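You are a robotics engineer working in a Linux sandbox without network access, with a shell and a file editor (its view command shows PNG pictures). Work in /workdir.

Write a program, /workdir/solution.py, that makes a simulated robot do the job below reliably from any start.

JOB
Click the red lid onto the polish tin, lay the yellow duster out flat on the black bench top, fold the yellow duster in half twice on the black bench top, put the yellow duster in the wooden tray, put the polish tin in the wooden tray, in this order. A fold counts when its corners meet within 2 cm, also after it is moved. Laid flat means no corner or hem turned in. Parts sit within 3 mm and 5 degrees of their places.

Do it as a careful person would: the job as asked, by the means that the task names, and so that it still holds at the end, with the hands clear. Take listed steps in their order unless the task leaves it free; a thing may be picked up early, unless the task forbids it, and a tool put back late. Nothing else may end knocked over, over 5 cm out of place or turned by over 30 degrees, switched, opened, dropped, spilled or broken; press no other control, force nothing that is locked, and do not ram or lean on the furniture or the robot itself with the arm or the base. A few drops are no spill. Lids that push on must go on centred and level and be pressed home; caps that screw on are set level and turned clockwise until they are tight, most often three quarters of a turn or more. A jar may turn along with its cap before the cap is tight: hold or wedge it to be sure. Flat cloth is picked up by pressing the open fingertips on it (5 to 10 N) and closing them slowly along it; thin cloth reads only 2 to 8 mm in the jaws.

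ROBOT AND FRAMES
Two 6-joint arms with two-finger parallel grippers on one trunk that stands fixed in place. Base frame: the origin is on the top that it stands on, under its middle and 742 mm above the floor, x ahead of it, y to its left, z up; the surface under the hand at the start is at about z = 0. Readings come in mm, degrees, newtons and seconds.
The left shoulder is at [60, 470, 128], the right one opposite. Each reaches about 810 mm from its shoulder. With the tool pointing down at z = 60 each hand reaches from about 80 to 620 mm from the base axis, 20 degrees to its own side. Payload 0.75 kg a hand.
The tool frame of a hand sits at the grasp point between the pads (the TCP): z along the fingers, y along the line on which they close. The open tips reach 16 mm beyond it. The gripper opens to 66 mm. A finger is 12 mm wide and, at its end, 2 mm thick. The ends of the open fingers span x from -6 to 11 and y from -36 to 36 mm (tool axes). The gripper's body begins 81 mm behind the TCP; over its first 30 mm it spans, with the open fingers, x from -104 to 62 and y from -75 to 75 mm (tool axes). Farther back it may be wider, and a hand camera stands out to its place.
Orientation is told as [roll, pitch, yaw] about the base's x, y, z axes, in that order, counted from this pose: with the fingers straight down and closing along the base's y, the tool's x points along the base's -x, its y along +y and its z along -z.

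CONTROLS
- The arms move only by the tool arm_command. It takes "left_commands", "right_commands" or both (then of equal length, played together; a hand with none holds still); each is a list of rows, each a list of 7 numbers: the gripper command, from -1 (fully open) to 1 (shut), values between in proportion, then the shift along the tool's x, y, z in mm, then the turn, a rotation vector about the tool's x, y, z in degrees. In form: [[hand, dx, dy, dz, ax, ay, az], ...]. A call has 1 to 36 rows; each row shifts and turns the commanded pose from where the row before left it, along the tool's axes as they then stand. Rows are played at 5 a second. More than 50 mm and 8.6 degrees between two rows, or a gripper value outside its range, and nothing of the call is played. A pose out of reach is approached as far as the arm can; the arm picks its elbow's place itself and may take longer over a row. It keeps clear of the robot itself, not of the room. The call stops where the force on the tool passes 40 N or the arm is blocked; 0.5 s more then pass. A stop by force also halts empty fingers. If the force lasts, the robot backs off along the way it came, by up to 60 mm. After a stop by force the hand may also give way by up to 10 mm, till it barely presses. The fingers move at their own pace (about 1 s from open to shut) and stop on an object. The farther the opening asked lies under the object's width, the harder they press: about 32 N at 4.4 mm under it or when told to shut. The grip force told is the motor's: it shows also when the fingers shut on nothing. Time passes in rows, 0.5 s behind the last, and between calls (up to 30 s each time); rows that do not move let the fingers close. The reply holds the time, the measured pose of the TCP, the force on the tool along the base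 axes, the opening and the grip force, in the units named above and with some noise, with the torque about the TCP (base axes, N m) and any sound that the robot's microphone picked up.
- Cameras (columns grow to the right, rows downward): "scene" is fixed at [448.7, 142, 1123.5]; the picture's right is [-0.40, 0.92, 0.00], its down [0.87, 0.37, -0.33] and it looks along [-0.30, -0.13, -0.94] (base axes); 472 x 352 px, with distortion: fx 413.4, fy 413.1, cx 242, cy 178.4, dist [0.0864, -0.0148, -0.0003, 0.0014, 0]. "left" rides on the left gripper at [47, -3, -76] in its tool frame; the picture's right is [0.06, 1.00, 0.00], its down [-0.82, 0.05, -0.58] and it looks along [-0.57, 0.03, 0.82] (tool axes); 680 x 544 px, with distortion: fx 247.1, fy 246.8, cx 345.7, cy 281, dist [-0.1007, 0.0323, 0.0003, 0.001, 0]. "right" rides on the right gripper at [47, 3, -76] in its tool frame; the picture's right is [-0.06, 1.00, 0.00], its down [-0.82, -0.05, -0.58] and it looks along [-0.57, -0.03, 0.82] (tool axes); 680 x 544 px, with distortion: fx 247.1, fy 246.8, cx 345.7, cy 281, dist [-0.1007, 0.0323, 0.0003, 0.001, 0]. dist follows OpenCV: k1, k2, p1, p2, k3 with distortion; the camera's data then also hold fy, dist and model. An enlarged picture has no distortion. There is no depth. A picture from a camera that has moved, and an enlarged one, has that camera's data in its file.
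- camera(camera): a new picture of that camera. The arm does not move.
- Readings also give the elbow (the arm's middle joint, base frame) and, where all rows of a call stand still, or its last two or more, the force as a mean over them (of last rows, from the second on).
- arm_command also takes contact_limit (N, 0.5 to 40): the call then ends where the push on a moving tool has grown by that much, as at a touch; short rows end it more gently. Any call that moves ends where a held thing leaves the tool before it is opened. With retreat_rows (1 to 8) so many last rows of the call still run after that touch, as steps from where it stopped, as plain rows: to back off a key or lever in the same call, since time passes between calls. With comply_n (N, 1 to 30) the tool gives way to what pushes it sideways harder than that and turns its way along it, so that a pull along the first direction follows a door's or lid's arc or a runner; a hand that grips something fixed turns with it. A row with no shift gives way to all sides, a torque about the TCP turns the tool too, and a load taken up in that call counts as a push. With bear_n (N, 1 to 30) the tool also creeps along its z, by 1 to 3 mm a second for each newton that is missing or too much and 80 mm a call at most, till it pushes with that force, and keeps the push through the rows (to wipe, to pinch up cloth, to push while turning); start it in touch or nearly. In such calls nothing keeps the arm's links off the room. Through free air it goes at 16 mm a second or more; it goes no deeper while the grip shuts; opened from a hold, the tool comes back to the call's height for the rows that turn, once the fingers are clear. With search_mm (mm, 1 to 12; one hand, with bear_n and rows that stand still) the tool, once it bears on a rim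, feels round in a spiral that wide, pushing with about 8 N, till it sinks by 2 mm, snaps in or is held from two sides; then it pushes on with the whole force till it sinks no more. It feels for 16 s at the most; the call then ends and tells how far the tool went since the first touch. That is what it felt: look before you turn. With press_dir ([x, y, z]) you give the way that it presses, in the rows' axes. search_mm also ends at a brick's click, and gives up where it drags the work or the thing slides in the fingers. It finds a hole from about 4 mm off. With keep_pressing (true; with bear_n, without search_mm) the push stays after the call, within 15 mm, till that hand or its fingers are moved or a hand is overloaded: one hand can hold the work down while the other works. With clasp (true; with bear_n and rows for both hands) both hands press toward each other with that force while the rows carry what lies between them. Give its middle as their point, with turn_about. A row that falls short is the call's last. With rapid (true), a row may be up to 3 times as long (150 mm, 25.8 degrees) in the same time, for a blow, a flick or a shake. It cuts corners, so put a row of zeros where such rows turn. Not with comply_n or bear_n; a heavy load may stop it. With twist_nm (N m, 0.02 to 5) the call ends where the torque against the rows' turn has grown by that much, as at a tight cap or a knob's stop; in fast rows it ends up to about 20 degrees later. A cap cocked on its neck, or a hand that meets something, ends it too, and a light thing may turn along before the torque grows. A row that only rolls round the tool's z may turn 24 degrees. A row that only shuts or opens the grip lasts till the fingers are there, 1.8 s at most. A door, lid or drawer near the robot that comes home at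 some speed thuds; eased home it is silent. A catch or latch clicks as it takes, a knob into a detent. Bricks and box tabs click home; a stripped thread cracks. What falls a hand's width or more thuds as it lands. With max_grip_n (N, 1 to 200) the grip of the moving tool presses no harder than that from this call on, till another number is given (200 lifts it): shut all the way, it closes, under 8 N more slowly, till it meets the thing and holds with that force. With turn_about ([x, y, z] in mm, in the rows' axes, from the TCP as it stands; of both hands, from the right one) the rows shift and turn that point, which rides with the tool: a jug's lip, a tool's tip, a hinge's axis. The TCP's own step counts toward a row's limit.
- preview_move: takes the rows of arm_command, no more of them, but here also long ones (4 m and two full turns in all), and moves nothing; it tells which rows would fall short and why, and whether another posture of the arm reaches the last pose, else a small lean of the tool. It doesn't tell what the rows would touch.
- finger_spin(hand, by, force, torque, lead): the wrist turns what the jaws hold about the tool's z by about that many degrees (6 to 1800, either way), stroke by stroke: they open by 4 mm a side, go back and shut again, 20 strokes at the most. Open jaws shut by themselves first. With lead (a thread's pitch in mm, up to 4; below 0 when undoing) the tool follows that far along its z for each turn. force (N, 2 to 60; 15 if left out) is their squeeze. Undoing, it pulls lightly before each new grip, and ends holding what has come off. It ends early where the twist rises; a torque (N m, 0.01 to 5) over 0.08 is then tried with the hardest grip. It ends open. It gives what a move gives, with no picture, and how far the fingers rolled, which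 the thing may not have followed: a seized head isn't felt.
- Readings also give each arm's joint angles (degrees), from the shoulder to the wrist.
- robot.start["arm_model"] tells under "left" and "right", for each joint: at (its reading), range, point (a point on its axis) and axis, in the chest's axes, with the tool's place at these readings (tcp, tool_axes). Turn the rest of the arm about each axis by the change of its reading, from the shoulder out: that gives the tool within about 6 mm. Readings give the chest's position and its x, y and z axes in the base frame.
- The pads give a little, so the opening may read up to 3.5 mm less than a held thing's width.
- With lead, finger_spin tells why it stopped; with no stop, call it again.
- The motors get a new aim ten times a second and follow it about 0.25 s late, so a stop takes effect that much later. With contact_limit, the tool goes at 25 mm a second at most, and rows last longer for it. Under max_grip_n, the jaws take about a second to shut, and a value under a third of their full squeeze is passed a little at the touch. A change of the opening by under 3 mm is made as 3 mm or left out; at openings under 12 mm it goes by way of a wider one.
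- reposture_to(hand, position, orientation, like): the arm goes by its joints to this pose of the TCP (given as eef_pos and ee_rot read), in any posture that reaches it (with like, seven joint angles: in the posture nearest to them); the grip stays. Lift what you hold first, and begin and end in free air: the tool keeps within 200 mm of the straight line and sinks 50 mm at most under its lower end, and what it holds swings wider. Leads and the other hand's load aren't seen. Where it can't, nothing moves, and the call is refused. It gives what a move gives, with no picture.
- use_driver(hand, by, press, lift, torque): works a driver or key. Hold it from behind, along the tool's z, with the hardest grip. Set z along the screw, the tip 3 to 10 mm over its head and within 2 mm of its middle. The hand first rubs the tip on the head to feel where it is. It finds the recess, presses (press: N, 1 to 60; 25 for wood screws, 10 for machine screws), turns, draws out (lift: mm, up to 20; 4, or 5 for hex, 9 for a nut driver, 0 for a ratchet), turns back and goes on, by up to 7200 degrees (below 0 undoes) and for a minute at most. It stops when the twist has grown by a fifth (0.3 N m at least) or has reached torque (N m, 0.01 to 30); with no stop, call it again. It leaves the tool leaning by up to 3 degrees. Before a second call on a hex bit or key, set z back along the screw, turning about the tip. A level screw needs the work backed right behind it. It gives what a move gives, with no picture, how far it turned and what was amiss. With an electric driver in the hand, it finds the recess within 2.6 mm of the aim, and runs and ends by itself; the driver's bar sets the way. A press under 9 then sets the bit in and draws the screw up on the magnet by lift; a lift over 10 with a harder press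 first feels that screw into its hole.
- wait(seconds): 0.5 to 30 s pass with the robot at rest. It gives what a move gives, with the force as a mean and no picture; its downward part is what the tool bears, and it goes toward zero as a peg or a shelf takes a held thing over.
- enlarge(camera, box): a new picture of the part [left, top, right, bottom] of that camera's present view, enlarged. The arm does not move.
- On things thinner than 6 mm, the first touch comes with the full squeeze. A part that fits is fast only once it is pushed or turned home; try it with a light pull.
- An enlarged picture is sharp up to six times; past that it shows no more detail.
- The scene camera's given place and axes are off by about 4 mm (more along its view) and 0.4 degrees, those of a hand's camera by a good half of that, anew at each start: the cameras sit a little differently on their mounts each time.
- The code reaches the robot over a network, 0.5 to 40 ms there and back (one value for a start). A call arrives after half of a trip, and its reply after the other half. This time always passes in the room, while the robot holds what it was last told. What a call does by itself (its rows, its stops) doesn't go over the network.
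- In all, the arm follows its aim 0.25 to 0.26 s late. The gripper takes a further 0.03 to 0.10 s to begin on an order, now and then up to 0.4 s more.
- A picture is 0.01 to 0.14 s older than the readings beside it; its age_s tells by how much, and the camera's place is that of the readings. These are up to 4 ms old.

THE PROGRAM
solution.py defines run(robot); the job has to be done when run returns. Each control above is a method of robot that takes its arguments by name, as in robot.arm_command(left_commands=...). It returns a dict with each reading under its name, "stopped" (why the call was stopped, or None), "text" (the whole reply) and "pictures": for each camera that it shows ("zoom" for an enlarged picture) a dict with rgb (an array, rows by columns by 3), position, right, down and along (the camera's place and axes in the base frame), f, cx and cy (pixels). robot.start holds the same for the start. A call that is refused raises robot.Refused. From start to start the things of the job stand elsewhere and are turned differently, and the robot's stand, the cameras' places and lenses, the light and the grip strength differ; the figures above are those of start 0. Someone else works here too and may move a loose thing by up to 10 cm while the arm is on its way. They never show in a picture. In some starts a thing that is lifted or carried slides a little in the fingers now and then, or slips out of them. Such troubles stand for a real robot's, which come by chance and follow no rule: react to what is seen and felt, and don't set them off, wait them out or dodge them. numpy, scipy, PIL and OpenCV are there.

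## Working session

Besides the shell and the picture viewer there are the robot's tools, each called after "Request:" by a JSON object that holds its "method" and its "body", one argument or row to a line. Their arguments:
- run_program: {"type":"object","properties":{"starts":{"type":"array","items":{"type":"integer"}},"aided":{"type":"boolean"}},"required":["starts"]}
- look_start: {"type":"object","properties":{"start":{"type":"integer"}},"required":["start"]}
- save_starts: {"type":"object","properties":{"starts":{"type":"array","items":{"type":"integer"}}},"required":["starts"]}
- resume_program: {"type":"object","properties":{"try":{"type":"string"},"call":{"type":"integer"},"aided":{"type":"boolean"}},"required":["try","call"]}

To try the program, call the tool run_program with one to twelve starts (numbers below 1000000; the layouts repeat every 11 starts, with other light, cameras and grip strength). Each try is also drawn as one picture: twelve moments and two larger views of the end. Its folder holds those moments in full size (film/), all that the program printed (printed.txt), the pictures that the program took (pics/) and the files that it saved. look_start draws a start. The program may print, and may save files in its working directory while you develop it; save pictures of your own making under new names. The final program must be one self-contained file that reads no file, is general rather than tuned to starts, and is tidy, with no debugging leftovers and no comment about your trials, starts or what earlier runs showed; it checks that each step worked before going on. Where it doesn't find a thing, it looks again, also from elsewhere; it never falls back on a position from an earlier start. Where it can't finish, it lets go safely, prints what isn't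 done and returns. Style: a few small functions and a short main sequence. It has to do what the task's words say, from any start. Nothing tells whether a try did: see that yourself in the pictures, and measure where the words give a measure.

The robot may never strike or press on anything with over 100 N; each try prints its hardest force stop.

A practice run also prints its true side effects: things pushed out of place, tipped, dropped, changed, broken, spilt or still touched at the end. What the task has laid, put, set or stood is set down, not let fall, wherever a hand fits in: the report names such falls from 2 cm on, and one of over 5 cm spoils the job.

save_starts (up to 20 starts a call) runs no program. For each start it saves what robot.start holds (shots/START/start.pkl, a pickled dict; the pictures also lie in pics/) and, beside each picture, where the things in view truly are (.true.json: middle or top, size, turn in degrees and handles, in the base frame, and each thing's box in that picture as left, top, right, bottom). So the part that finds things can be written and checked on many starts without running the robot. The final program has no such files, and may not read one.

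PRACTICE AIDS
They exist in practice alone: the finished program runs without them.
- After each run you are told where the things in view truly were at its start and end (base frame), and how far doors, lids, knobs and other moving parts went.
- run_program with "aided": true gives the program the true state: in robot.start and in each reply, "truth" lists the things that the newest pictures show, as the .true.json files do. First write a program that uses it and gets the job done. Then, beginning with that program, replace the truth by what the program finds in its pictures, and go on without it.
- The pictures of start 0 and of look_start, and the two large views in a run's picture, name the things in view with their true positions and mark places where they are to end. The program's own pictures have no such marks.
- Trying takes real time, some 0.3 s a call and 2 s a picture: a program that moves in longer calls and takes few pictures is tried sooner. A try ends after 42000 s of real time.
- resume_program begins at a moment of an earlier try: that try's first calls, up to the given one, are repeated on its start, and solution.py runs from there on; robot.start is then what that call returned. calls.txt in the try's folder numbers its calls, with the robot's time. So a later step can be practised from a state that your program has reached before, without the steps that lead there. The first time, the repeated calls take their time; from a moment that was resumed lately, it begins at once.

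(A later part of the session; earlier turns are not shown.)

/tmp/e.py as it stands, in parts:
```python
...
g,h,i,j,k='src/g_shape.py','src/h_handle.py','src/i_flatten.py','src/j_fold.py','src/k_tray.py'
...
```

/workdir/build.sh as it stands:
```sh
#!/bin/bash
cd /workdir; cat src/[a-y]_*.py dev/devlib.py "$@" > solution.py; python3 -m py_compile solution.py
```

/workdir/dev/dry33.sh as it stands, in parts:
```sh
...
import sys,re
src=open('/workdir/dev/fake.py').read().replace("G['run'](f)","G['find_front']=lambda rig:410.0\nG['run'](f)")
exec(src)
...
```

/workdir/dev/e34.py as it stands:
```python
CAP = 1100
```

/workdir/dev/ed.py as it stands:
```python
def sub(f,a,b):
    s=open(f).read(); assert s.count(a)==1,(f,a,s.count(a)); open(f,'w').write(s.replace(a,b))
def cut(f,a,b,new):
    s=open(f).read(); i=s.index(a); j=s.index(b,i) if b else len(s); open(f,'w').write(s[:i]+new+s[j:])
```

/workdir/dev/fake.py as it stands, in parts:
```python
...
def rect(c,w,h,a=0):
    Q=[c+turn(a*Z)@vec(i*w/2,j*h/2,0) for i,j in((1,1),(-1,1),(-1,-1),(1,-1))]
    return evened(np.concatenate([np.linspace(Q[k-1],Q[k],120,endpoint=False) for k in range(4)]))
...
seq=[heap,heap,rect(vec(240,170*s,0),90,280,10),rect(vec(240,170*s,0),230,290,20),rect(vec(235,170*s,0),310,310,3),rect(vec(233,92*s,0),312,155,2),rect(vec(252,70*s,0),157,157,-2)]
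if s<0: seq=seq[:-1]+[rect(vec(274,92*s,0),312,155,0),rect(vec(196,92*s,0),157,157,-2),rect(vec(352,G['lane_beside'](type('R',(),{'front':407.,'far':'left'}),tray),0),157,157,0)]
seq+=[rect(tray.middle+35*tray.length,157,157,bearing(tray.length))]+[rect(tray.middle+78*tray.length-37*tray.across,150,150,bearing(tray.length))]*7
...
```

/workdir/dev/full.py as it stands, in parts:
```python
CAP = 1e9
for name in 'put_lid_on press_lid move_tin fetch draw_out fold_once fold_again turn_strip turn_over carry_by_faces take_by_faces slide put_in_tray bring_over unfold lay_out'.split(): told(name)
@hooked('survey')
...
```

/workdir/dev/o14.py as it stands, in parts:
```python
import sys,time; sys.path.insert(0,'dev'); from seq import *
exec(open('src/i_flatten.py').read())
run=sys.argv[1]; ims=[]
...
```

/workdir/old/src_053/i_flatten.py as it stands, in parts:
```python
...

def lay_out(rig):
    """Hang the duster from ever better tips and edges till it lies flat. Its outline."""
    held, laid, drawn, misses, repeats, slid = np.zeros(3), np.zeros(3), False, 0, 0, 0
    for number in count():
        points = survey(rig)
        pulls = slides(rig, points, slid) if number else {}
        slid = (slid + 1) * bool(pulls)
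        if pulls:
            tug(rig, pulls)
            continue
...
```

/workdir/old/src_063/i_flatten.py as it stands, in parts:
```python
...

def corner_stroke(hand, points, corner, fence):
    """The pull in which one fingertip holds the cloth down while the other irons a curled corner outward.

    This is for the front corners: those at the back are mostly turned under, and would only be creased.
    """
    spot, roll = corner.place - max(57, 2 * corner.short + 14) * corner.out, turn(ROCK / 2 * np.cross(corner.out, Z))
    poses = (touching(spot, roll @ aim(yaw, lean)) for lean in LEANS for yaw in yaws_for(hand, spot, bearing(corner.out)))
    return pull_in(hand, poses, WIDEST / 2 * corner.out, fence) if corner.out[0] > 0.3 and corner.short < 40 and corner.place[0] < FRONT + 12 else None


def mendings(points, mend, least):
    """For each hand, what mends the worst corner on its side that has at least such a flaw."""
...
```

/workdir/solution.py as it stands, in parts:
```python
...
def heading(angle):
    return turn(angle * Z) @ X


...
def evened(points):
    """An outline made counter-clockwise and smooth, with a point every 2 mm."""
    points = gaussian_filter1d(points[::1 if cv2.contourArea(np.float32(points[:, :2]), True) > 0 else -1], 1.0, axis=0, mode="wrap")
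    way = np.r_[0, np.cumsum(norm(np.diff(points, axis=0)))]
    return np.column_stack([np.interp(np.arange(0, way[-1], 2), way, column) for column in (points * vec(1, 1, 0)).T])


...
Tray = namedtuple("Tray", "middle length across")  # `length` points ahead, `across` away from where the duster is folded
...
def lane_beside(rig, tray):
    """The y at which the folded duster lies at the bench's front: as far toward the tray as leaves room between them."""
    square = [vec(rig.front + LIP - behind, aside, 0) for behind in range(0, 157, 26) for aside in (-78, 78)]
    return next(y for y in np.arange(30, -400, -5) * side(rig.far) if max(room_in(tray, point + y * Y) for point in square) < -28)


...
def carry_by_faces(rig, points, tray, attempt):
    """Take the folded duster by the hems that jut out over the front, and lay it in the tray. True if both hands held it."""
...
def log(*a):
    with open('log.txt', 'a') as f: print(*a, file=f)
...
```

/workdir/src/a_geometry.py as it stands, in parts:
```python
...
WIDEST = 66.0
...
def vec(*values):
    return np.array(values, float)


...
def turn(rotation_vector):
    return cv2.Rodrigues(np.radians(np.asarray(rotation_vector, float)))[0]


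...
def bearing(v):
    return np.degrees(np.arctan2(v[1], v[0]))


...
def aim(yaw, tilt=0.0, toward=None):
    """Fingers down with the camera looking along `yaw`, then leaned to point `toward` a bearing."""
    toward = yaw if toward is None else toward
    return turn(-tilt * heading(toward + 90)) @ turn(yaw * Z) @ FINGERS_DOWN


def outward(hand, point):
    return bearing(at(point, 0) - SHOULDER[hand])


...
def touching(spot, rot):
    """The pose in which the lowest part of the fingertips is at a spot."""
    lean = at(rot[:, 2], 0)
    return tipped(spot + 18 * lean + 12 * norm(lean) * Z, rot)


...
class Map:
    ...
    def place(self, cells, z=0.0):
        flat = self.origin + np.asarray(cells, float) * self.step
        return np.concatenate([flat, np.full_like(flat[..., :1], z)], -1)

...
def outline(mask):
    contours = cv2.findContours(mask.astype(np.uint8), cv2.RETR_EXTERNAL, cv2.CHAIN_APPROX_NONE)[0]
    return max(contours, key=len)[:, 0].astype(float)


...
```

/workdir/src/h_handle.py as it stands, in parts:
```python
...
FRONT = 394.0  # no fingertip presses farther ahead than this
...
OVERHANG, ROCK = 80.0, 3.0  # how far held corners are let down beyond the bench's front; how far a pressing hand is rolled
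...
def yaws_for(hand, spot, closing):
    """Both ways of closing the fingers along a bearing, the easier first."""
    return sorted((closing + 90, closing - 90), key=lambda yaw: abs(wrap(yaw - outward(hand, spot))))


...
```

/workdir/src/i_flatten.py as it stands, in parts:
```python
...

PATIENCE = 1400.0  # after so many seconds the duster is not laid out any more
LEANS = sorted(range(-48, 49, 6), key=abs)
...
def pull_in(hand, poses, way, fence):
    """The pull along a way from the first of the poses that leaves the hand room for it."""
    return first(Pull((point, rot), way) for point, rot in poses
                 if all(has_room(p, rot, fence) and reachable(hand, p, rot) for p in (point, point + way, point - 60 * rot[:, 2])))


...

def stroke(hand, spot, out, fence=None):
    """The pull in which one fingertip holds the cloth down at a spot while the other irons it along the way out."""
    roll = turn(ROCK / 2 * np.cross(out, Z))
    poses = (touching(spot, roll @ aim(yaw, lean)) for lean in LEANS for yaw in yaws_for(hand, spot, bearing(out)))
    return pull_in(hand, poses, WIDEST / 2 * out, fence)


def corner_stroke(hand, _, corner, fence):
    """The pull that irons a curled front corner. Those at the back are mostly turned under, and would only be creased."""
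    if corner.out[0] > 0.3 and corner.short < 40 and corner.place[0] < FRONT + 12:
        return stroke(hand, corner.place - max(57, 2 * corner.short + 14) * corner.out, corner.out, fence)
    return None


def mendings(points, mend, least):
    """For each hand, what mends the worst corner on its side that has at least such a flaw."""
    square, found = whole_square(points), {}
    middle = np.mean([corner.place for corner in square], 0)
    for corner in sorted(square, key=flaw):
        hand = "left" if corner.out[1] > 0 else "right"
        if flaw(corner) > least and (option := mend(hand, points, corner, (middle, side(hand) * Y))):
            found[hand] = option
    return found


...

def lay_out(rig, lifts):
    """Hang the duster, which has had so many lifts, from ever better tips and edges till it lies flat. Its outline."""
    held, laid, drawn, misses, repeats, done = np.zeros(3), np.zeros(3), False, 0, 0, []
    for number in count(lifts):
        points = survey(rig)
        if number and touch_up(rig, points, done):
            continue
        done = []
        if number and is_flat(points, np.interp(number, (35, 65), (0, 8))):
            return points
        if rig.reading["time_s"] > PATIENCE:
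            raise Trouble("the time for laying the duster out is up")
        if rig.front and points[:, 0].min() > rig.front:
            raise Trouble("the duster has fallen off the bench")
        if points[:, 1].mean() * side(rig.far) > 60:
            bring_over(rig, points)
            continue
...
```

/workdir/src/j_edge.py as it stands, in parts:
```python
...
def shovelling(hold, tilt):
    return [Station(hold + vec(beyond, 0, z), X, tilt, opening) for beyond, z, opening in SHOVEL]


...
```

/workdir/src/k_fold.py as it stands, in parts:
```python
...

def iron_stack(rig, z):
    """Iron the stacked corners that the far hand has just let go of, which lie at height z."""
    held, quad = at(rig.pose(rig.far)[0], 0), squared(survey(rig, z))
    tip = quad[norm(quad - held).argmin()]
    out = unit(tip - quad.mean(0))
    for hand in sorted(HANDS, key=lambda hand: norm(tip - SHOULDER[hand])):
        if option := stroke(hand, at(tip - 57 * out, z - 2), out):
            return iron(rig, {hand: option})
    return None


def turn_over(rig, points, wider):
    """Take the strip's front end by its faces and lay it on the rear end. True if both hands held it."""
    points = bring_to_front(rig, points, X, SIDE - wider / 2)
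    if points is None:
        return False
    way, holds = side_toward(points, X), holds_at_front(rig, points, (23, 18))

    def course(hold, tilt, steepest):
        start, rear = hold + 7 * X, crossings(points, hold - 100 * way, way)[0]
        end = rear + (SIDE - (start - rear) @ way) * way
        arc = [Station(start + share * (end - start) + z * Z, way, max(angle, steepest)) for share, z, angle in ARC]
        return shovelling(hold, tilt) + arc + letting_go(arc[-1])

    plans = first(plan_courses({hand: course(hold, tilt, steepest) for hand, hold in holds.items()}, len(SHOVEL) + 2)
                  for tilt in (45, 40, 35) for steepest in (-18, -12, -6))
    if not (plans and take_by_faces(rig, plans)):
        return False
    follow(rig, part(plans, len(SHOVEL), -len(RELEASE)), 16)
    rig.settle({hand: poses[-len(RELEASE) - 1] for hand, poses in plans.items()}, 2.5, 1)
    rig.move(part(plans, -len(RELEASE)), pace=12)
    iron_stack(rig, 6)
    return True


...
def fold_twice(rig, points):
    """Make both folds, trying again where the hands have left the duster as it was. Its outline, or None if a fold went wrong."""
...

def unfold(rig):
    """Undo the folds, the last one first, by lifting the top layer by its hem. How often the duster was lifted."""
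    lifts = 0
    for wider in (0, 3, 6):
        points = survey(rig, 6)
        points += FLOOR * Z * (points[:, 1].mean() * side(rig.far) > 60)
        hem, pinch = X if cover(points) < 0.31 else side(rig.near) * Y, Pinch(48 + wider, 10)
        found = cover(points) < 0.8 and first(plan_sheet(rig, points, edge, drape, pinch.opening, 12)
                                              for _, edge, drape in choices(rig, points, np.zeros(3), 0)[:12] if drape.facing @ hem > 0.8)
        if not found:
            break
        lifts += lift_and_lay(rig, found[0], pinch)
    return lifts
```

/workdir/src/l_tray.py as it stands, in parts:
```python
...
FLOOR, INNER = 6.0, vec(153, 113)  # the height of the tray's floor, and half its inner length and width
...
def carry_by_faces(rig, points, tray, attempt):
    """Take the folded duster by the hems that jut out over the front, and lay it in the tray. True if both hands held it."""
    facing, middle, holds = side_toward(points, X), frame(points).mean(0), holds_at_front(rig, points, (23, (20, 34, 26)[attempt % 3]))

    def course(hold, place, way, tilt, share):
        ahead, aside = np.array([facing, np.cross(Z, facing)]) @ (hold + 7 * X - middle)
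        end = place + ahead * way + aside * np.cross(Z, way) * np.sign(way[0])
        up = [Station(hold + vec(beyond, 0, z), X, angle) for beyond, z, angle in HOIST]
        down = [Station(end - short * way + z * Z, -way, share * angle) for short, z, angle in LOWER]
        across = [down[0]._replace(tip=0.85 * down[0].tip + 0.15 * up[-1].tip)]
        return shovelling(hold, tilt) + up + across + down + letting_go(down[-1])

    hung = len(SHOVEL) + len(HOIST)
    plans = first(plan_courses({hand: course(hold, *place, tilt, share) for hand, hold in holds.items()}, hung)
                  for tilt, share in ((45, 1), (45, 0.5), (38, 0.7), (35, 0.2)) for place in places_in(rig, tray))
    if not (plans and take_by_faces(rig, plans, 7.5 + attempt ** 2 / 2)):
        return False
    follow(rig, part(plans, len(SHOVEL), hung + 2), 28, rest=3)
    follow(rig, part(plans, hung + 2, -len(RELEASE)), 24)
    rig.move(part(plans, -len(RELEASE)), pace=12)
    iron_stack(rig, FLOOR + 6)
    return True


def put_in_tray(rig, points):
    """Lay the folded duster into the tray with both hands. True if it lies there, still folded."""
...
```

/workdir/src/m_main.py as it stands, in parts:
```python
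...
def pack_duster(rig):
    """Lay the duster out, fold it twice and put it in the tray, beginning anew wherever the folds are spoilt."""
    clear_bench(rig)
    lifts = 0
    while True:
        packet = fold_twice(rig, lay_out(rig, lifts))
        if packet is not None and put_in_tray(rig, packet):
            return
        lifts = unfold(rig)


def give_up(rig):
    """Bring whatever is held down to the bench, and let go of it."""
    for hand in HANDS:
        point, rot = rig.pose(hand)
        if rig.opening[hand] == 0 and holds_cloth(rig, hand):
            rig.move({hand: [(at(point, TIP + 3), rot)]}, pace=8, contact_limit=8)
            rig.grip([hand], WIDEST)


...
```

View /workdir/v/a.png

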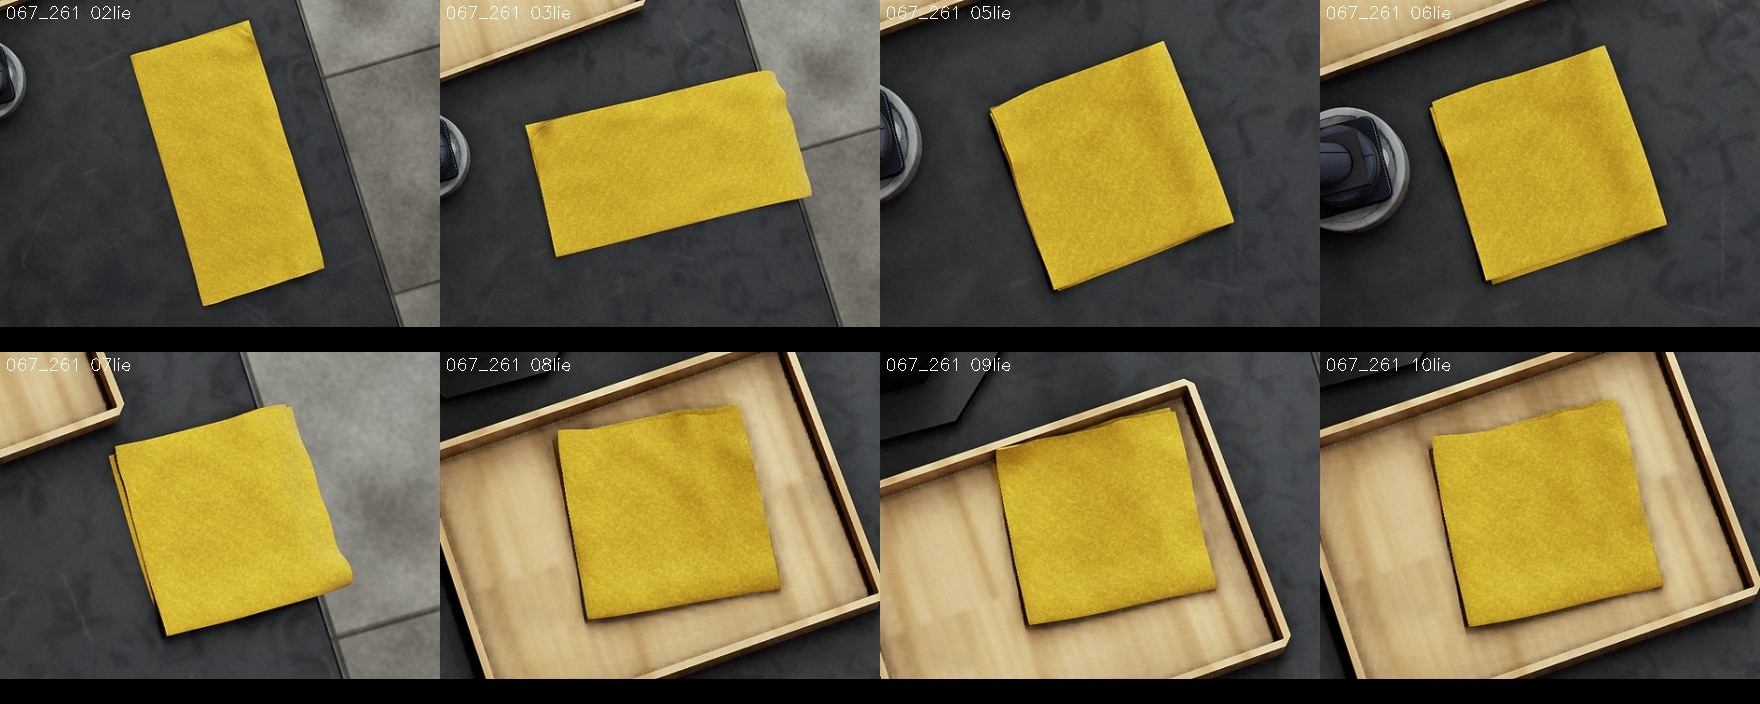

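```bash
cd /workdir; python3 - <<'EOF'
import sys; sys.path.insert(0,'dev')
from ed import *
f='src/i_flatten.py'
cut(f,'def stroke(hand','def mendings','''def corner_stroke(hand, points, corner, fence):
    """The pull in which one fingertip holds the cloth down while the other irons a curled corner outward.

    This is for the front corners: those at the back are mostly turned under, and would only be creased.
    """
    spot, roll = corner.place - max(57, 2 * corner.short + 14) * corner.out, turn(ROCK / 2 * np.cross(corner.out, Z))
    poses = (touching(spot, roll @ aim(yaw, lean)) for lean in LEANS for yaw in yaws_for(hand, spot, bearing(corner.out)))
    return pull_in(hand, poses, WIDEST / 2 * corner.out, fence) if corner.out[0] > 0.3 and corner.short < 40 and corner.place[0] < FRONT + 12 else None


''')
sub(f,"PATIENCE = 1400.0","PATIENCE = 2400.0")
sub(f,'''def lay_out(rig, lifts):
    """Hang the duster, which has had so many lifts, from ever better tips and edges till it lies flat. Its outline."""''','''def lay_out(rig):
    """Hang the duster from ever better tips and edges till it lies flat. Its outline."""''')
sub(f,"count(lifts)","count()")
sub(f,"np.interp(number, (35, 65), (0, 8))","np.interp(PATIENCE - rig.reading[\"time_s\"], (100, 500), (8, 0))")
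f='src/k_fold.py'
cut(f,'def iron_stack','def turn_over','')
sub(f,"    iron_stack(rig, 6)\n","")
cut(f,'\n\ndef unfold',None,'')
sub('src/l_tray.py',"    iron_stack(rig, FLOOR + 6)\n","")
f='src/m_main.py'
cut(f,'    lifts = 0\n','\n\ndef give_up','''    while True:
        packet = fold_twice(rig, lay_out(rig))
        if packet is not None and put_in_tray(rig, packet):
            return
''')
sub('dev/full.py'," unfold lay_out"," lay_out")
sub('dev/fake.py',"if s<0: seq=seq[:-1]+[rect(vec(274,92*s,0),312,155,0),rect(vec(196,92*s,0),157,157,-2),","if s<0: seq=seq[:-2]+[rect(vec(258,-171,0),157,316,1),rect(vec(274,75*s,0),312,155,0),rect(vec(196,75*s,0),157,157,-2),")
EOF
tail -32 src/k_fold.py; ./build.sh dev/full.py dev/e34.py; for n in 0 3 7 6; do python3 dev/fake.py $n; grep -h "^[<>]" /tmp/dry_start$n/log.txt | cut -d' ' -f1-2 | tr '\n' ' '; echo; done; python3 dev/fake.py 8 063_start253 063_start256 | tail -3
```

```text
    if not (plans and take_by_faces(rig, plans)):
        return False
    follow(rig, part(plans, len(SHOVEL), -len(RELEASE)), 16)
    rig.settle({hand: poses[-len(RELEASE) - 1] for hand, poses in plans.items()}, 2.5, 1)
    rig.move(part(plans, -len(RELEASE)), pace=12)
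    return True


def is_strip(points, slack=0):
    return is_folded(points, SIDE, SIDE / 2, slack)


def lies_across(points, slack=0):
    return is_strip(points, slack) and np.ptp(points[:, 1]) > np.ptp(points[:, 0]) - 60


def is_packet(points, slack=0):
    return is_folded(points, SIDE / 2, SIDE / 2, slack)


def fold_twice(rig, points):
    """Make both folds, trying again where the hands have left the duster as it was. Its outline, or None if a fold went wrong."""
    second = [(turn_strip, lies_across, is_strip), (turn_over, is_strip, is_packet)] if rig.front else [(fold_again, is_strip, is_packet)]
    for step, before, after in [(fold_once, is_flat, is_strip), *second]:
        for wider in (0, 4, 8, 2):
            step(rig, points, wider)
            points = survey(rig, 6)
            if not before(points, 12):
                break
        if not after(points):
            return None
    return points
time 254 calls 139 left 4
> put_lid_on < put_lid_on > press_lid < press_lid > move_tin > lay_out > fetch > draw_out > sheet > fold_once < fold_once > turn_strip < turn_strip > turn_over > take_by_faces < take_by_faces < turn_over > put_in_tray > slide < slide > carry_by_faces > take_by_faces < take_by_faces < carry_by_faces < put_in_tray > move_tin > move_tin 
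time 234 calls 130 left 4
> put_lid_on < put_lid_on > press_lid < press_lid > move_tin > lay_out > fetch > draw_out > sheet > fold_once < fold_once > turn_strip < turn_strip > turn_over > take_by_faces < take_by_faces < turn_over > put_in_tray > slide < slide > carry_by_faces < carry_by_faces < put_in_tray > move_tin > move_tin 
time 245 calls 140 left 4
> put_lid_on < put_lid_on > press_lid < press_lid > move_tin > lay_out > fetch > draw_out > sheet > fold_once < fold_once > fold_again < fold_again > put_in_tray < put_in_tray > move_tin > move_tin 
time 258 calls 139 left 4
> put_lid_on < put_lid_on > press_lid < press_lid > move_tin > lay_out > fetch > draw_out > sheet > fold_once < fold_once > turn_strip < turn_strip > turn_over > take_by_faces < take_by_faces < turn_over > put_in_tray > slide < slide > carry_by_faces > take_by_faces < take_by_faces < carry_by_faces < put_in_tray > move_tin > move_tin 
t 1608.1 left TRUNK [ 91.5 -60.4  19. ] 40
Stopped, as end of replay: the duster is not folded and in the tray; the tin is not in the tray
time 1746 calls 909 left 0
```

```bash
cd /workdir; grep -A3 "put_in_tray t" /tmp/dry_start3/log.txt | cut -c1-200; cat > dev/o51.py <<'EOF'
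import runpy, numpy as np, pickle, os, sys, time
os.makedirs('/tmp/dry_start8',exist_ok=True); os.chdir('/tmp/dry_start8'); open('log.txt','w')
S=runpy.run_path('/workdir/solution.py'); G=S['run'].__globals__; globals().update({k:v for k,v in G.items() if not k.startswith('__')})
def rect(c,w,h,a=0):
    Q=[c+turn(a*Z)@vec(i*w/2,j*h/2,0) for i,j in((1,1),(-1,1),(-1,-1),(1,-1))]
    return evened(np.concatenate([np.linspace(Q[k-1],Q[k],120,endpoint=False) for k in range(4)]))
rig=type('R',(),dict(front=410.,near='right',far='left',reading={'time_s':0}))
G['take_by_faces']=lambda *a:False
for (x,y,b) in [(74,218,4),(74,222,6),(78,214,4),(82,222,6),(70,218,0),(74,222,2),(100,218,4),(115,210,0)]:
    tray=Tray(vec(x,y,0),heading(b),heading(b+90)); lane=lane_beside(rig,tray); t=time.time()
    log(x,y,b,lane); carry_by_faces(rig,rect(vec(355,lane,0),157,157),tray,0); log('@ %.1f'%(time.time()-t))
os.system("grep -v '^[<>]' log.txt | tr '\n' ' ' | sed 's/@ \\([0-9.]*\\)/\\1\\n/g' | sed 's/array//g' | cut -c1-220")
EOF
python3 dev/o51.py
```

```text
> put_in_tray t=184 .
   tray [ 74. 214.   0.] 4 None
> slide t=184 right [196.  -74.5   0. ] [353.  30.   0.] -87.99999029877016
   slid, off by [-0.  0. -0.]
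74 218 4 30 22.6
 74 222 6 30    plan {'left': (45, -20, [25, 25], ([421. ,  85.5,   2. ]), ([137.5, 289.3,  26. ]), -161), 'right': (45, -20, [41, 41], ([421. , -28.5,   2. ]), ([174.7, 181.5,  26. ]), -161)} 4.7
 78 214 4 30 23.0
 82 222 6 30    plan {'left': (45, -20, [25, 21], ([421. ,  85.5,   2. ]), ([172.7, 269.6,  26. ]), 173), 'right': (45, -20, [35, 35], ([421. , -28.5,   2. ]), ([158.8, 156.4,  26. ]), 173)} 4.0
 70 218 0 30 22.8
 74 222 2 30    plan {'left': (45, -20, [25, 21], ([421. ,  85.5,   2. ]), ([ 69.7, 282.2,  26. ]), -11), 'right': (45, -20, [35, 35], ([421. , -28.5,   2. ]), ([ 47.9, 170.3,  26. ]), -11)} 3.8
 100 218 4 10    plan {'left': (45, -20, [29, 25], ([421. ,  65.5,   2. ]), ([179.9, 279.2,  26. ]), -176), 'right': (45, -20, [31, 31], ([421. , -48.5,   2. ]), ([187.9, 165.5,  26. ]), -176)} 0.3
 115 210 0 -10    plan {'left': (45, -20, [31, 27], ([421. ,  45.5,   2. ]), ([187. , 265.5,  26. ]), -180), 'right': (45, -20, [29, 29], ([421. , -68.5,   2. ]), ([187. , 151.5,  26. ]), -180)} 0.1
 
```

```bash
cd /workdir; python3 - <<'EOF'
import sys; sys.path.insert(0,'dev')
from ed import *
sub('src/l_tray.py','''        across = [down[0]._replace(tip=0.85 * down[0].tip + 0.15 * up[-1].tip)]
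        return shovelling(hold, tilt) + up + across + down''','''        past_trunk = down[0]._replace(tip=down[0].tip + max(0, 170 - place[0] + 100 * way[0]) * X)
        return shovelling(hold, tilt) + up + [past_trunk] + down''')
EOF
./build.sh dev/full.py dev/e34.py; python3 dev/o51.py; python3 dev/o50.py | awk '{print $1,$2,$3,$6,$7,$8,$9,$(NF-1),$NF}' | tr '\n' ';'; for n in 3 6 14 17 8 1; do python3 dev/fake.py $n; grep -c take_by /tmp/dry_start$n/log.txt; done
```

```text
74 218 4 30    plan {'left': (45, -20, [25, 23], ([421. ,  85.5,   2. ]), ([154.4, 261.5,  26. ]), 171), 'right': (45, -20, [35, 33], ([421. , -28.5,   2. ]), ([136.5, 148.9,  26. ]), 171)} 2.4
 74 222 6 30    plan {'left': (45, -20, [25, 21], ([421. ,  85.5,   2. ]), ([152.8, 268.3,  26. ]), 173), 'right': (45, -20, [35, 35], ([421. , -28.5,   2. ]), ([138.9, 155.2,  26. ]), 173)} 2.3
 78 214 4 30    plan {'left': (45, -20, [25, 23], ([421. ,  85.5,   2. ]), ([170.3, 258.4,  26. ]), 171), 'right': (45, -20, [35, 33], ([421. , -28.5,   2. ]), ([152.5, 145.8,  26. ]), 171)} 2.6
 82 222 6 30    plan {'left': (45, -20, [25, 21], ([421. ,  85.5,   2. ]), ([160.8, 268.3,  26. ]), 173), 'right': (45, -20, [35, 35], ([421. , -28.5,   2. ]), ([146.9, 155.2,  26. ]), 173)} 2.3
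 70 218 0 30    plan {'left': (45, -20, [25, 23], ([421. ,  85.5,   2. ]), ([153.2, 255.8,  26. ]), 167), 'right': (45, -20, [35, 35], ([421. , -28.5,   2. ]), ([127.6, 144.8,  26. ]), 167)} 2.5
 74 222 2 30    plan {'left': (45, -20, [25, 21], ([421. ,  85.5,   2. ]), ([155.8, 262.7,  26. ]), 169), 'right': (45, -20, [35, 35], ([421. , -28.5,   2. ]), ([134.1, 150.8,  26. ]), 169)} 2.4
 100 218 4 10    plan {'left': (45, -20, [29, 25], ([421. ,  65.5,   2. ]), ([179.9, 279.2,  26. ]), -176), 'right': (45, -20, [31, 31], ([421. , -48.5,   2. ]), ([187.9, 165.5,  26. ]), -176)} 0.2
 115 210 0 -10    plan {'left': (45, -20, [31, 27], ([421. ,  45.5,   2. ]), ([187. , 265.5,  26. ]), -180), 'right': (45, -20, [29, 29], ([421. , -68.5,   2. ]), ([187. , 151.5,  26. ]), -180)} 0.1
 
0 10 -10 (45, -20, [29, 27], -174)} 0.1;0 10 8 (45, -20, [27, 27], -174)} 0.1;1 25 -10 (45, -20, [27, 23], -173)} 0.1;1 25 8 (45, -20, [25, 23], -173)} 0.1;2 -20 -10 (45, -20, [35, 31], 176)} 0.1;2 -20 8 (45, -20, [33, 31], 176)} 0.1;3 30 -10 (45, -20, [27, 23], 172)} 2.4;3 30 8 (45, -20, [23, 23], 172)} 2.4;4 -55 -10 (45, -20, [41, 41], 175)} 0.1;4 -55 8 (45, -20, [39, 39], 175)} 0.1;5 30 -10 (45, -20, [27, 27], -163)} 0.1;5 30 8 (45, -20, [23, 23], -163)} 0.1;6 30 -10 (45, -20, [27, 21], 168)} 2.4;6 30 8 (45, -20, [23, 21], 168)} 2.5;8 5 -10 (45, -20, [31, 27], -175)} 0.1;8 5 8 (45, -20, [27, 27], -175)} 0.1;9 15 -10 (45, -20, [29, 29], -166)} 0.1;9 15 8 (45, -20, [25, 25], -166)} 0.1;10 30 -10 (45, -20, [27, 21], -171)} 0.1;10 30 8 (45, -20, [23, 21], -171)} 0.1;time 259 calls 139 left 4
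4
time 259 calls 139 left 4
4
time 259 calls 139 left 4
4
t 215.4 right TRUNK [ 23.8 158.4 155.1] 41
time 259 calls 139 left 4
4
time 255 calls 139 left 4
4
time 257 calls 139 left 4
4awk: cmd. line:1: (FILENAME=- FNR=21) fatal: attempt to access field -1
```

```bash
cd /workdir; rm -rf old/src_068; cp -r src old/src_068; ./build.sh dev/full.py dev/e34.py
```

```text
(no output)
```

Request:
{"method": "run_program", "body": {
  "starts": [262,263,264,265,266,267,268,269,270,271,272,273],
  "aided": true
}}

```text
start 262: the program ran to its end; ended at 447 s after 360 calls; force stops 0; side effects: none; picture: runs/068_start262/film.png
truly, at the start (base frame, mm): polish tin middle [309.0, -303.0, 18.0], turned 141.0 degrees; polish tin lid middle [295.0, -422.0, 7.0], turned -18.0 degrees; yellow duster middle [-132.0, -77.0, 25.0], its own corners [[-83.0, -110.0, 1.0], [-99.0, 26.0, 2.0], [-110.0, -138.0, 14.0], [-179.0, -189.0, 1.0]], 20% lying open; black bench top top [90.0, 0.0, 0.0], turned 90.0 degrees; wooden tray top [206.0, 222.0, 6.0], turned 104.0 degrees; wooden tray middle [206.0, 222.0, 14.0], turned 104.0 degrees
truly, at the end (base frame, mm): polish tin middle [315.0, 296.0, 24.0], turned -168.0 degrees; polish tin lid middle [315.0, 296.0, 39.0], turned 53.0 degrees; yellow duster middle [209.0, 224.0, 11.0], its own corners [[262.0, 316.0, 12.0], [247.0, 312.0, 8.0], [265.0, 313.0, 9.0], [262.0, 312.0, 18.0]], 26% lying open; black bench top top [90.0, 0.0, 0.0], turned 90.0 degrees; wooden tray top [217.0, 225.0, 6.0], turned 104.0 degrees; wooden tray middle [217.0, 225.0, 14.0], turned 104.0 degrees

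start 263: the program ran to its end; ended at 698 s after 538 calls; force stops 0; side effects: none; picture: runs/068_start263/film.png
truly, at the start (base frame, mm): polish tin middle [343.0, -267.0, 18.0], turned 96.0 degrees; polish tin lid middle [268.0, -511.0, 7.0], turned 130.0 degrees; yellow duster middle [-189.0, -143.0, 22.0], its own corners [[-142.0, -154.0, 1.0], [-171.0, -23.0, 1.0], [-146.0, -175.0, 12.0], [-155.0, -261.0, 1.0]], 23% lying open; black bench top top [90.0, -100.0, 0.0], turned 90.0 degrees; wooden tray top [189.0, 247.0, 6.0], turned 99.0 degrees; wooden tray middle [189.0, 247.0, 14.0], turned 99.0 degrees
truly, at the end (base frame, mm): polish tin middle [292.0, 310.0, 24.0], turned 147.0 degrees; polish tin lid middle [292.0, 310.0, 39.0], turned -132.0 degrees; yellow duster middle [182.0, 248.0, 10.0], its own corners [[241.0, 330.0, 12.0], [242.0, 331.0, 8.0], [242.0, 332.0, 17.0], [240.0, 332.0, 14.0]], 26% lying open; black bench top top [90.0, -100.0, 0.0], turned 90.0 degrees; wooden tray top [191.0, 247.0, 6.0], turned 98.0 degrees; wooden tray middle [191.0, 247.0, 14.0], turned 98.0 degrees

start 264: the program ran to its end; ended at 856 s after 638 calls; force stops 0; side effects: none; picture: runs/068_start264/film.png
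truly, at the start (base frame, mm): polish tin middle [277.0, -281.0, 18.0], turned 155.0 degrees; polish tin lid middle [351.0, -390.0, 7.0], turned 147.0 degrees; yellow duster middle [-152.0, -170.0, 23.0], its own corners [[-108.0, -198.0, 1.0], [-106.0, -56.0, 2.0], [-104.0, -203.0, 45.0], [-201.0, -278.0, 1.0]], 23% lying open; black bench top top [90.0, -100.0, 0.0], turned 90.0 degrees; wooden tray top [218.0, 224.0, 6.0], turned 96.0 degrees; wooden tray middle [218.0, 224.0, 14.0], turned 96.0 degrees
truly, at the end (base frame, mm): polish tin middle [319.0, 280.0, 24.0], turned -163.0 degrees; polish tin lid middle [319.0, 280.0, 39.0], turned -145.0 degrees; yellow duster middle [191.0, 219.0, 12.0], its own corners [[246.0, 302.0, 16.0], [257.0, 302.0, 15.0], [256.0, 303.0, 7.0], [248.0, 299.0, 17.0]], 26% lying open; black bench top top [90.0, -100.0, 0.0], turned 90.0 degrees; wooden tray top [218.0, 224.0, 6.0], turned 96.0 degrees; wooden tray middle [218.0, 224.0, 14.0], turned 96.0 degrees

start 265: the program ran to its end; ended at 477 s after 392 calls; force stops 0; side effects: none; picture: runs/068_start265/film.png
truly, at the start (base frame, mm): polish tin middle [333.0, -314.0, 18.0], turned 115.0 degrees; polish tin lid middle [255.0, -461.0, 7.0], turned 87.0 degrees; yellow duster middle [-141.0, -60.0, 23.0], its own corners [[-80.0, -84.0, 1.0], [-99.0, 50.0, 2.0], [-107.0, -101.0, 10.0], [-190.0, -172.0, 1.0]], 22% lying open; black bench top top [90.0, 0.0, 0.0], turned 90.0 degrees; wooden tray top [145.0, 232.0, 6.0], turned 97.0 degrees; wooden tray middle [145.0, 232.0, 14.0], turned 97.0 degrees
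truly, at the end (base frame, mm): polish tin middle [60.0, 176.0, 24.0], turned 161.0 degrees; polish tin lid middle [60.0, 176.0, 39.0], turned 167.0 degrees; yellow duster middle [196.0, 237.0, 10.0], its own corners [[261.0, 319.0, 14.0], [260.0, 315.0, 11.0], [260.0, 315.0, 13.0], [257.0, 320.0, 12.0]], 27% lying open; black bench top top [90.0, 0.0, 0.0], turned 90.0 degrees; wooden tray top [160.0, 235.0, 6.0], turned 96.0 degrees; wooden tray middle [160.0, 235.0, 14.0], turned 96.0 degrees

start 266: the program ran to its end; ended at 1114 s after 800 calls; force stops 0; side effects: none; picture: runs/068_start266/film.png
truly, at the start (base frame, mm): polish tin middle [290.0, -128.0, 18.0], turned 77.0 degrees; polish tin lid middle [280.0, -232.0, 7.0], turned 141.0 degrees; yellow duster middle [-142.0, -60.0, 20.0], its own corners [[-95.0, -93.0, 1.0], [-82.0, 40.0, 2.0], [-134.0, -115.0, 33.0], [-145.0, -173.0, 1.0]], 24% lying open; black bench top top [90.0, 0.0, 0.0], turned 90.0 degrees; wooden tray top [203.0, 213.0, 6.0], turned 86.0 degrees; wooden tray middle [203.0, 213.0, 14.0], turned 86.0 degrees
truly, at the end (base frame, mm): polish tin middle [278.0, -539.0, 18.0], turned 22.0 degrees; polish tin lid middle [278.0, -539.0, 33.0], turned 93.0 degrees; yellow duster middle [345.0, -193.0, -19.0], its own corners [[412.0, -33.0, -105.0], [238.0, -73.0, 1.0], [212.0, -350.0, 1.0], [403.0, -338.0, -104.0]], 64% lying open; black bench top top [90.0, 0.0, 0.0], turned 90.0 degrees; wooden tray top [203.0, 213.0, 6.0], turned 86.0 degrees; wooden tray middle [203.0, 213.0, 14.0], turned 86.0 degrees
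Stopped, as time is up: the duster is not folded and in the tray; the tin is not in the tray

start 267: the program ran to its end; ended at 826 s after 638 calls; force stops 0; side effects: none; picture: runs/068_start267/film.png
truly, at the start (base frame, mm): polish tin middle [287.0, -219.0, 18.0], turned -111.0 degrees; polish tin lid middle [325.0, -465.0, 7.0], turned -121.0 degrees; yellow duster middle [-170.0, -111.0, 25.0], its own corners [[-115.0, -114.0, 1.0], [-190.0, -9.0, 2.0], [-115.0, -147.0, 24.0], [-171.0, -222.0, 1.0]], 18% lying open; black bench top top [90.0, -100.0, 0.0], turned 90.0 degrees; wooden tray top [78.0, 219.0, 6.0], turned 95.0 degrees; wooden tray middle [78.0, 219.0, 14.0], turned 95.0 degrees
truly, at the end (base frame, mm): polish tin middle [-25.0, 258.0, 24.0], turned -73.0 degrees; polish tin lid middle [-25.0, 258.0, 39.0], turned -36.0 degrees; yellow duster middle [125.0, 223.0, 10.0], its own corners [[208.0, 282.0, 11.0], [210.0, 287.0, 12.0], [206.0, 282.0, 20.0], [207.0, 279.0, 7.0]], 26% lying open; black bench top top [90.0, -100.0, 0.0], turned 90.0 degrees; wooden tray top [85.0, 219.0, 6.0], turned 94.0 degrees; wooden tray middle [85.0, 219.0, 14.0], turned 94.0 degrees

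start 268: the program ran to its end; ended at 573 s after 460 calls; force stops 0; side effects: none; picture: runs/068_start268/film.png
truly, at the start (base frame, mm): polish tin middle [315.0, -193.0, 18.0], turned 44.0 degrees; polish tin lid middle [216.0, -525.0, 7.0], turned -7.0 degrees; yellow duster middle [-140.0, -101.0, 24.0], its own corners [[-86.0, -123.0, 1.0], [-107.0, 2.0, 2.0], [-109.0, -140.0, 25.0], [-179.0, -208.0, 1.0]], 19% lying open; black bench top top [90.0, -100.0, 0.0], turned 90.0 degrees; wooden tray top [213.0, 179.0, 6.0], turned 85.0 degrees; wooden tray middle [213.0, 179.0, 14.0], turned 85.0 degrees
truly, at the end (base frame, mm): polish tin middle [345.0, 219.0, 24.0], turned 87.0 degrees; polish tin lid middle [345.0, 219.0, 39.0], turned 59.0 degrees; yellow duster middle [200.0, 181.0, 10.0], its own corners [[277.0, 251.0, 14.0], [279.0, 244.0, 10.0], [278.0, 244.0, 11.0], [275.0, 252.0, 13.0]], 26% lying open; black bench top top [90.0, -100.0, 0.0], turned 90.0 degrees; wooden tray top [227.0, 178.0, 6.0], turned 84.0 degrees; wooden tray middle [227.0, 178.0, 14.0], turned 84.0 degrees

start 269: the program ran to its end; ended at 481 s after 406 calls; force stops 0; side effects: none; picture: runs/068_start269/film.png
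truly, at the start (base frame, mm): polish tin middle [343.0, -540.0, 18.0], turned 112.0 degrees; polish tin lid middle [269.0, -383.0, 7.0], turned -113.0 degrees; yellow duster middle [-135.0, -170.0, 24.0], its own corners [[-75.0, -199.0, 1.0], [-100.0, -77.0, 2.0], [-114.0, -216.0, 42.0], [-145.0, -284.0, 1.0]], 21% lying open; black bench top top [90.0, -100.0, 0.0], turned 90.0 degrees; wooden tray top [188.0, 237.0, 6.0], turned 107.0 degrees; wooden tray middle [188.0, 237.0, 14.0], turned 107.0 degrees
truly, at the end (base frame, mm): polish tin middle [288.0, 315.0, 24.0], turned -167.0 degrees; polish tin lid middle [288.0, 315.0, 39.0], turned -79.0 degrees; yellow duster middle [176.0, 236.0, 10.0], its own corners [[215.0, 329.0, 7.0], [214.0, 328.0, 14.0], [211.0, 333.0, 14.0], [212.0, 330.0, 20.0]], 26% lying open; black bench top top [90.0, -100.0, 0.0], turned 90.0 degrees; wooden tray top [201.0, 241.0, 6.0], turned 107.0 degrees; wooden tray middle [201.0, 241.0, 14.0], turned 107.0 degrees

start 270: the program ran to its end; ended at 1227 s after 905 calls; force stops 0; side effects: none; picture: runs/068_start270/film.png
truly, at the start (base frame, mm): polish tin middle [251.0, -212.0, 18.0], turned 168.0 degrees; polish tin lid middle [300.0, -333.0, 7.0], turned -88.0 degrees; yellow duster middle [-196.0, -110.0, 25.0], its own corners [[-164.0, -148.0, 1.0], [-145.0, -19.0, 2.0], [-147.0, -116.0, 59.0], [-212.0, -218.0, 7.0]], 18% lying open; black bench top top [90.0, -100.0, 0.0], turned 90.0 degrees; wooden tray top [73.0, 220.0, 6.0], turned 91.0 degrees
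truly, at the end (base frame, mm): polish tin middle [-32.0, 273.0, 24.0], turned -162.0 degrees; polish tin lid middle [-32.0, 273.0, 39.0], turned -34.0 degrees; yellow duster middle [102.0, 216.0, 11.0], its own corners [[176.0, 285.0, 16.0], [175.0, 281.0, 13.0], [180.0, 279.0, 11.0], [183.0, 276.0, 11.0]], 26% lying open; black bench top top [90.0, -100.0, 0.0], turned 90.0 degrees; wooden tray top [75.0, 219.0, 6.0], turned 91.0 degrees; wooden tray middle [75.0, 219.0, 14.0], turned 91.0 degrees

start 271: the program ran to its end; ended at 1109 s after 885 calls; force stops 0; side effects: none; picture: runs/068_start271/film.png
truly, at the start (base frame, mm): polish tin middle [100.0, 133.0, 18.0], turned 92.0 degrees; polish tin lid middle [64.0, 254.0, 7.0], turned 35.0 degrees; yellow duster middle [487.0, 30.0, 22.0], its own corners [[431.0, 61.0, 1.0], [433.0, -67.0, 2.0], [540.0, 110.0, 29.0], [514.0, 144.0, 1.0]], 23% lying open; black bench top top [260.0, -50.0, 0.0], turned -90.0 degrees; wooden tray top [235.0, -248.0, 6.0], turned -97.0 degrees; wooden tray middle [235.0, -248.0, 14.0], turned -97.0 degrees
truly, at the end (base frame, mm): polish tin middle [276.0, 540.0, 18.0], turned 175.0 degrees; polish tin lid middle [276.0, 540.0, 33.0], turned 123.0 degrees; yellow duster middle [226.0, 181.0, 2.0], its own corners [[392.0, 34.0, 4.0], [121.0, 67.0, 1.0], [63.0, 333.0, 1.0], [342.0, 310.0, 1.0]], 97% lying open; black bench top top [260.0, -50.0, 0.0], turned -90.0 degrees; wooden tray top [235.0, -248.0, 6.0], turned -97.0 degrees; wooden tray middle [235.0, -248.0, 14.0], turned -97.0 degrees
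Stopped, as time is up: the duster is not folded and in the tray; the tin is not in the tray

start 272: the program ran to its end; ended at 585 s after 448 calls; force stops 0; side effects: none; picture: runs/068_start272/film.png
truly, at the start (base frame, mm): polish tin middle [338.0, -382.0, 18.0], turned -163.0 degrees; polish tin lid middle [314.0, -189.0, 7.0], turned -130.0 degrees; yellow duster middle [-141.0, -80.0, 25.0], its own corners [[-93.0, -109.0, 1.0], [-103.0, 23.0, 2.0], [-108.0, -115.0, 35.0], [-178.0, -186.0, 1.0]], 20% lying open; black bench top top [90.0, 0.0, 0.0], turned 90.0 degrees; wooden tray top [132.0, 213.0, 6.0], turned 95.0 degrees; wooden tray middle [132.0, 213.0, 14.0], turned 95.0 degrees
truly, at the end (base frame, mm): polish tin middle [16.0, 252.0, 24.0], turned -97.0 degrees; polish tin lid middle [16.0, 252.0, 39.0], turned -95.0 degrees; yellow duster middle [151.0, 196.0, 16.0], its own corners [[229.0, 288.0, 7.0], [224.0, 284.0, 11.0], [187.0, 173.0, 7.0], [158.0, 202.0, 7.0]], 27% lying open; black bench top top [90.0, 0.0, 0.0], turned 90.0 degrees; wooden tray top [132.0, 213.0, 6.0], turned 95.0 degrees; wooden tray middle [132.0, 213.0, 14.0], turned 95.0 degrees

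start 273: the program ran to its end; ended at 607 s after 467 calls; force stops 0; side effects: none; picture: runs/068_start273/film.png
truly, at the start (base frame, mm): polish tin middle [309.0, -303.0, 18.0], turned 141.0 degrees; polish tin lid middle [295.0, -422.0, 7.0], turned -18.0 degrees; yellow duster middle [-132.0, -77.0, 25.0], its own corners [[-83.0, -110.0, 1.0], [-99.0, 26.0, 2.0], [-110.0, -138.0, 14.0], [-179.0, -189.0, 1.0]], 20% lying open; black bench top top [90.0, 0.0, 0.0], turned 90.0 degrees; wooden tray top [206.0, 222.0, 6.0], turned 104.0 degrees; wooden tray middle [206.0, 222.0, 14.0], turned 104.0 degrees
truly, at the end (base frame, mm): polish tin middle [298.0, 298.0, 24.0], turned -166.0 degrees; polish tin lid middle [298.0, 298.0, 39.0], turned 56.0 degrees; yellow duster middle [199.0, 214.0, 10.0], its own corners [[240.0, 310.0, 13.0], [241.0, 302.0, 15.0], [244.0, 310.0, 7.0], [243.0, 308.0, 9.0]], 26% lying open; black bench top top [90.0, 0.0, 0.0], turned 90.0 degrees; wooden tray top [206.0, 222.0, 6.0], turned 104.0 degrees; wooden tray middle [206.0, 222.0, 14.0], turned 104.0 degrees
```

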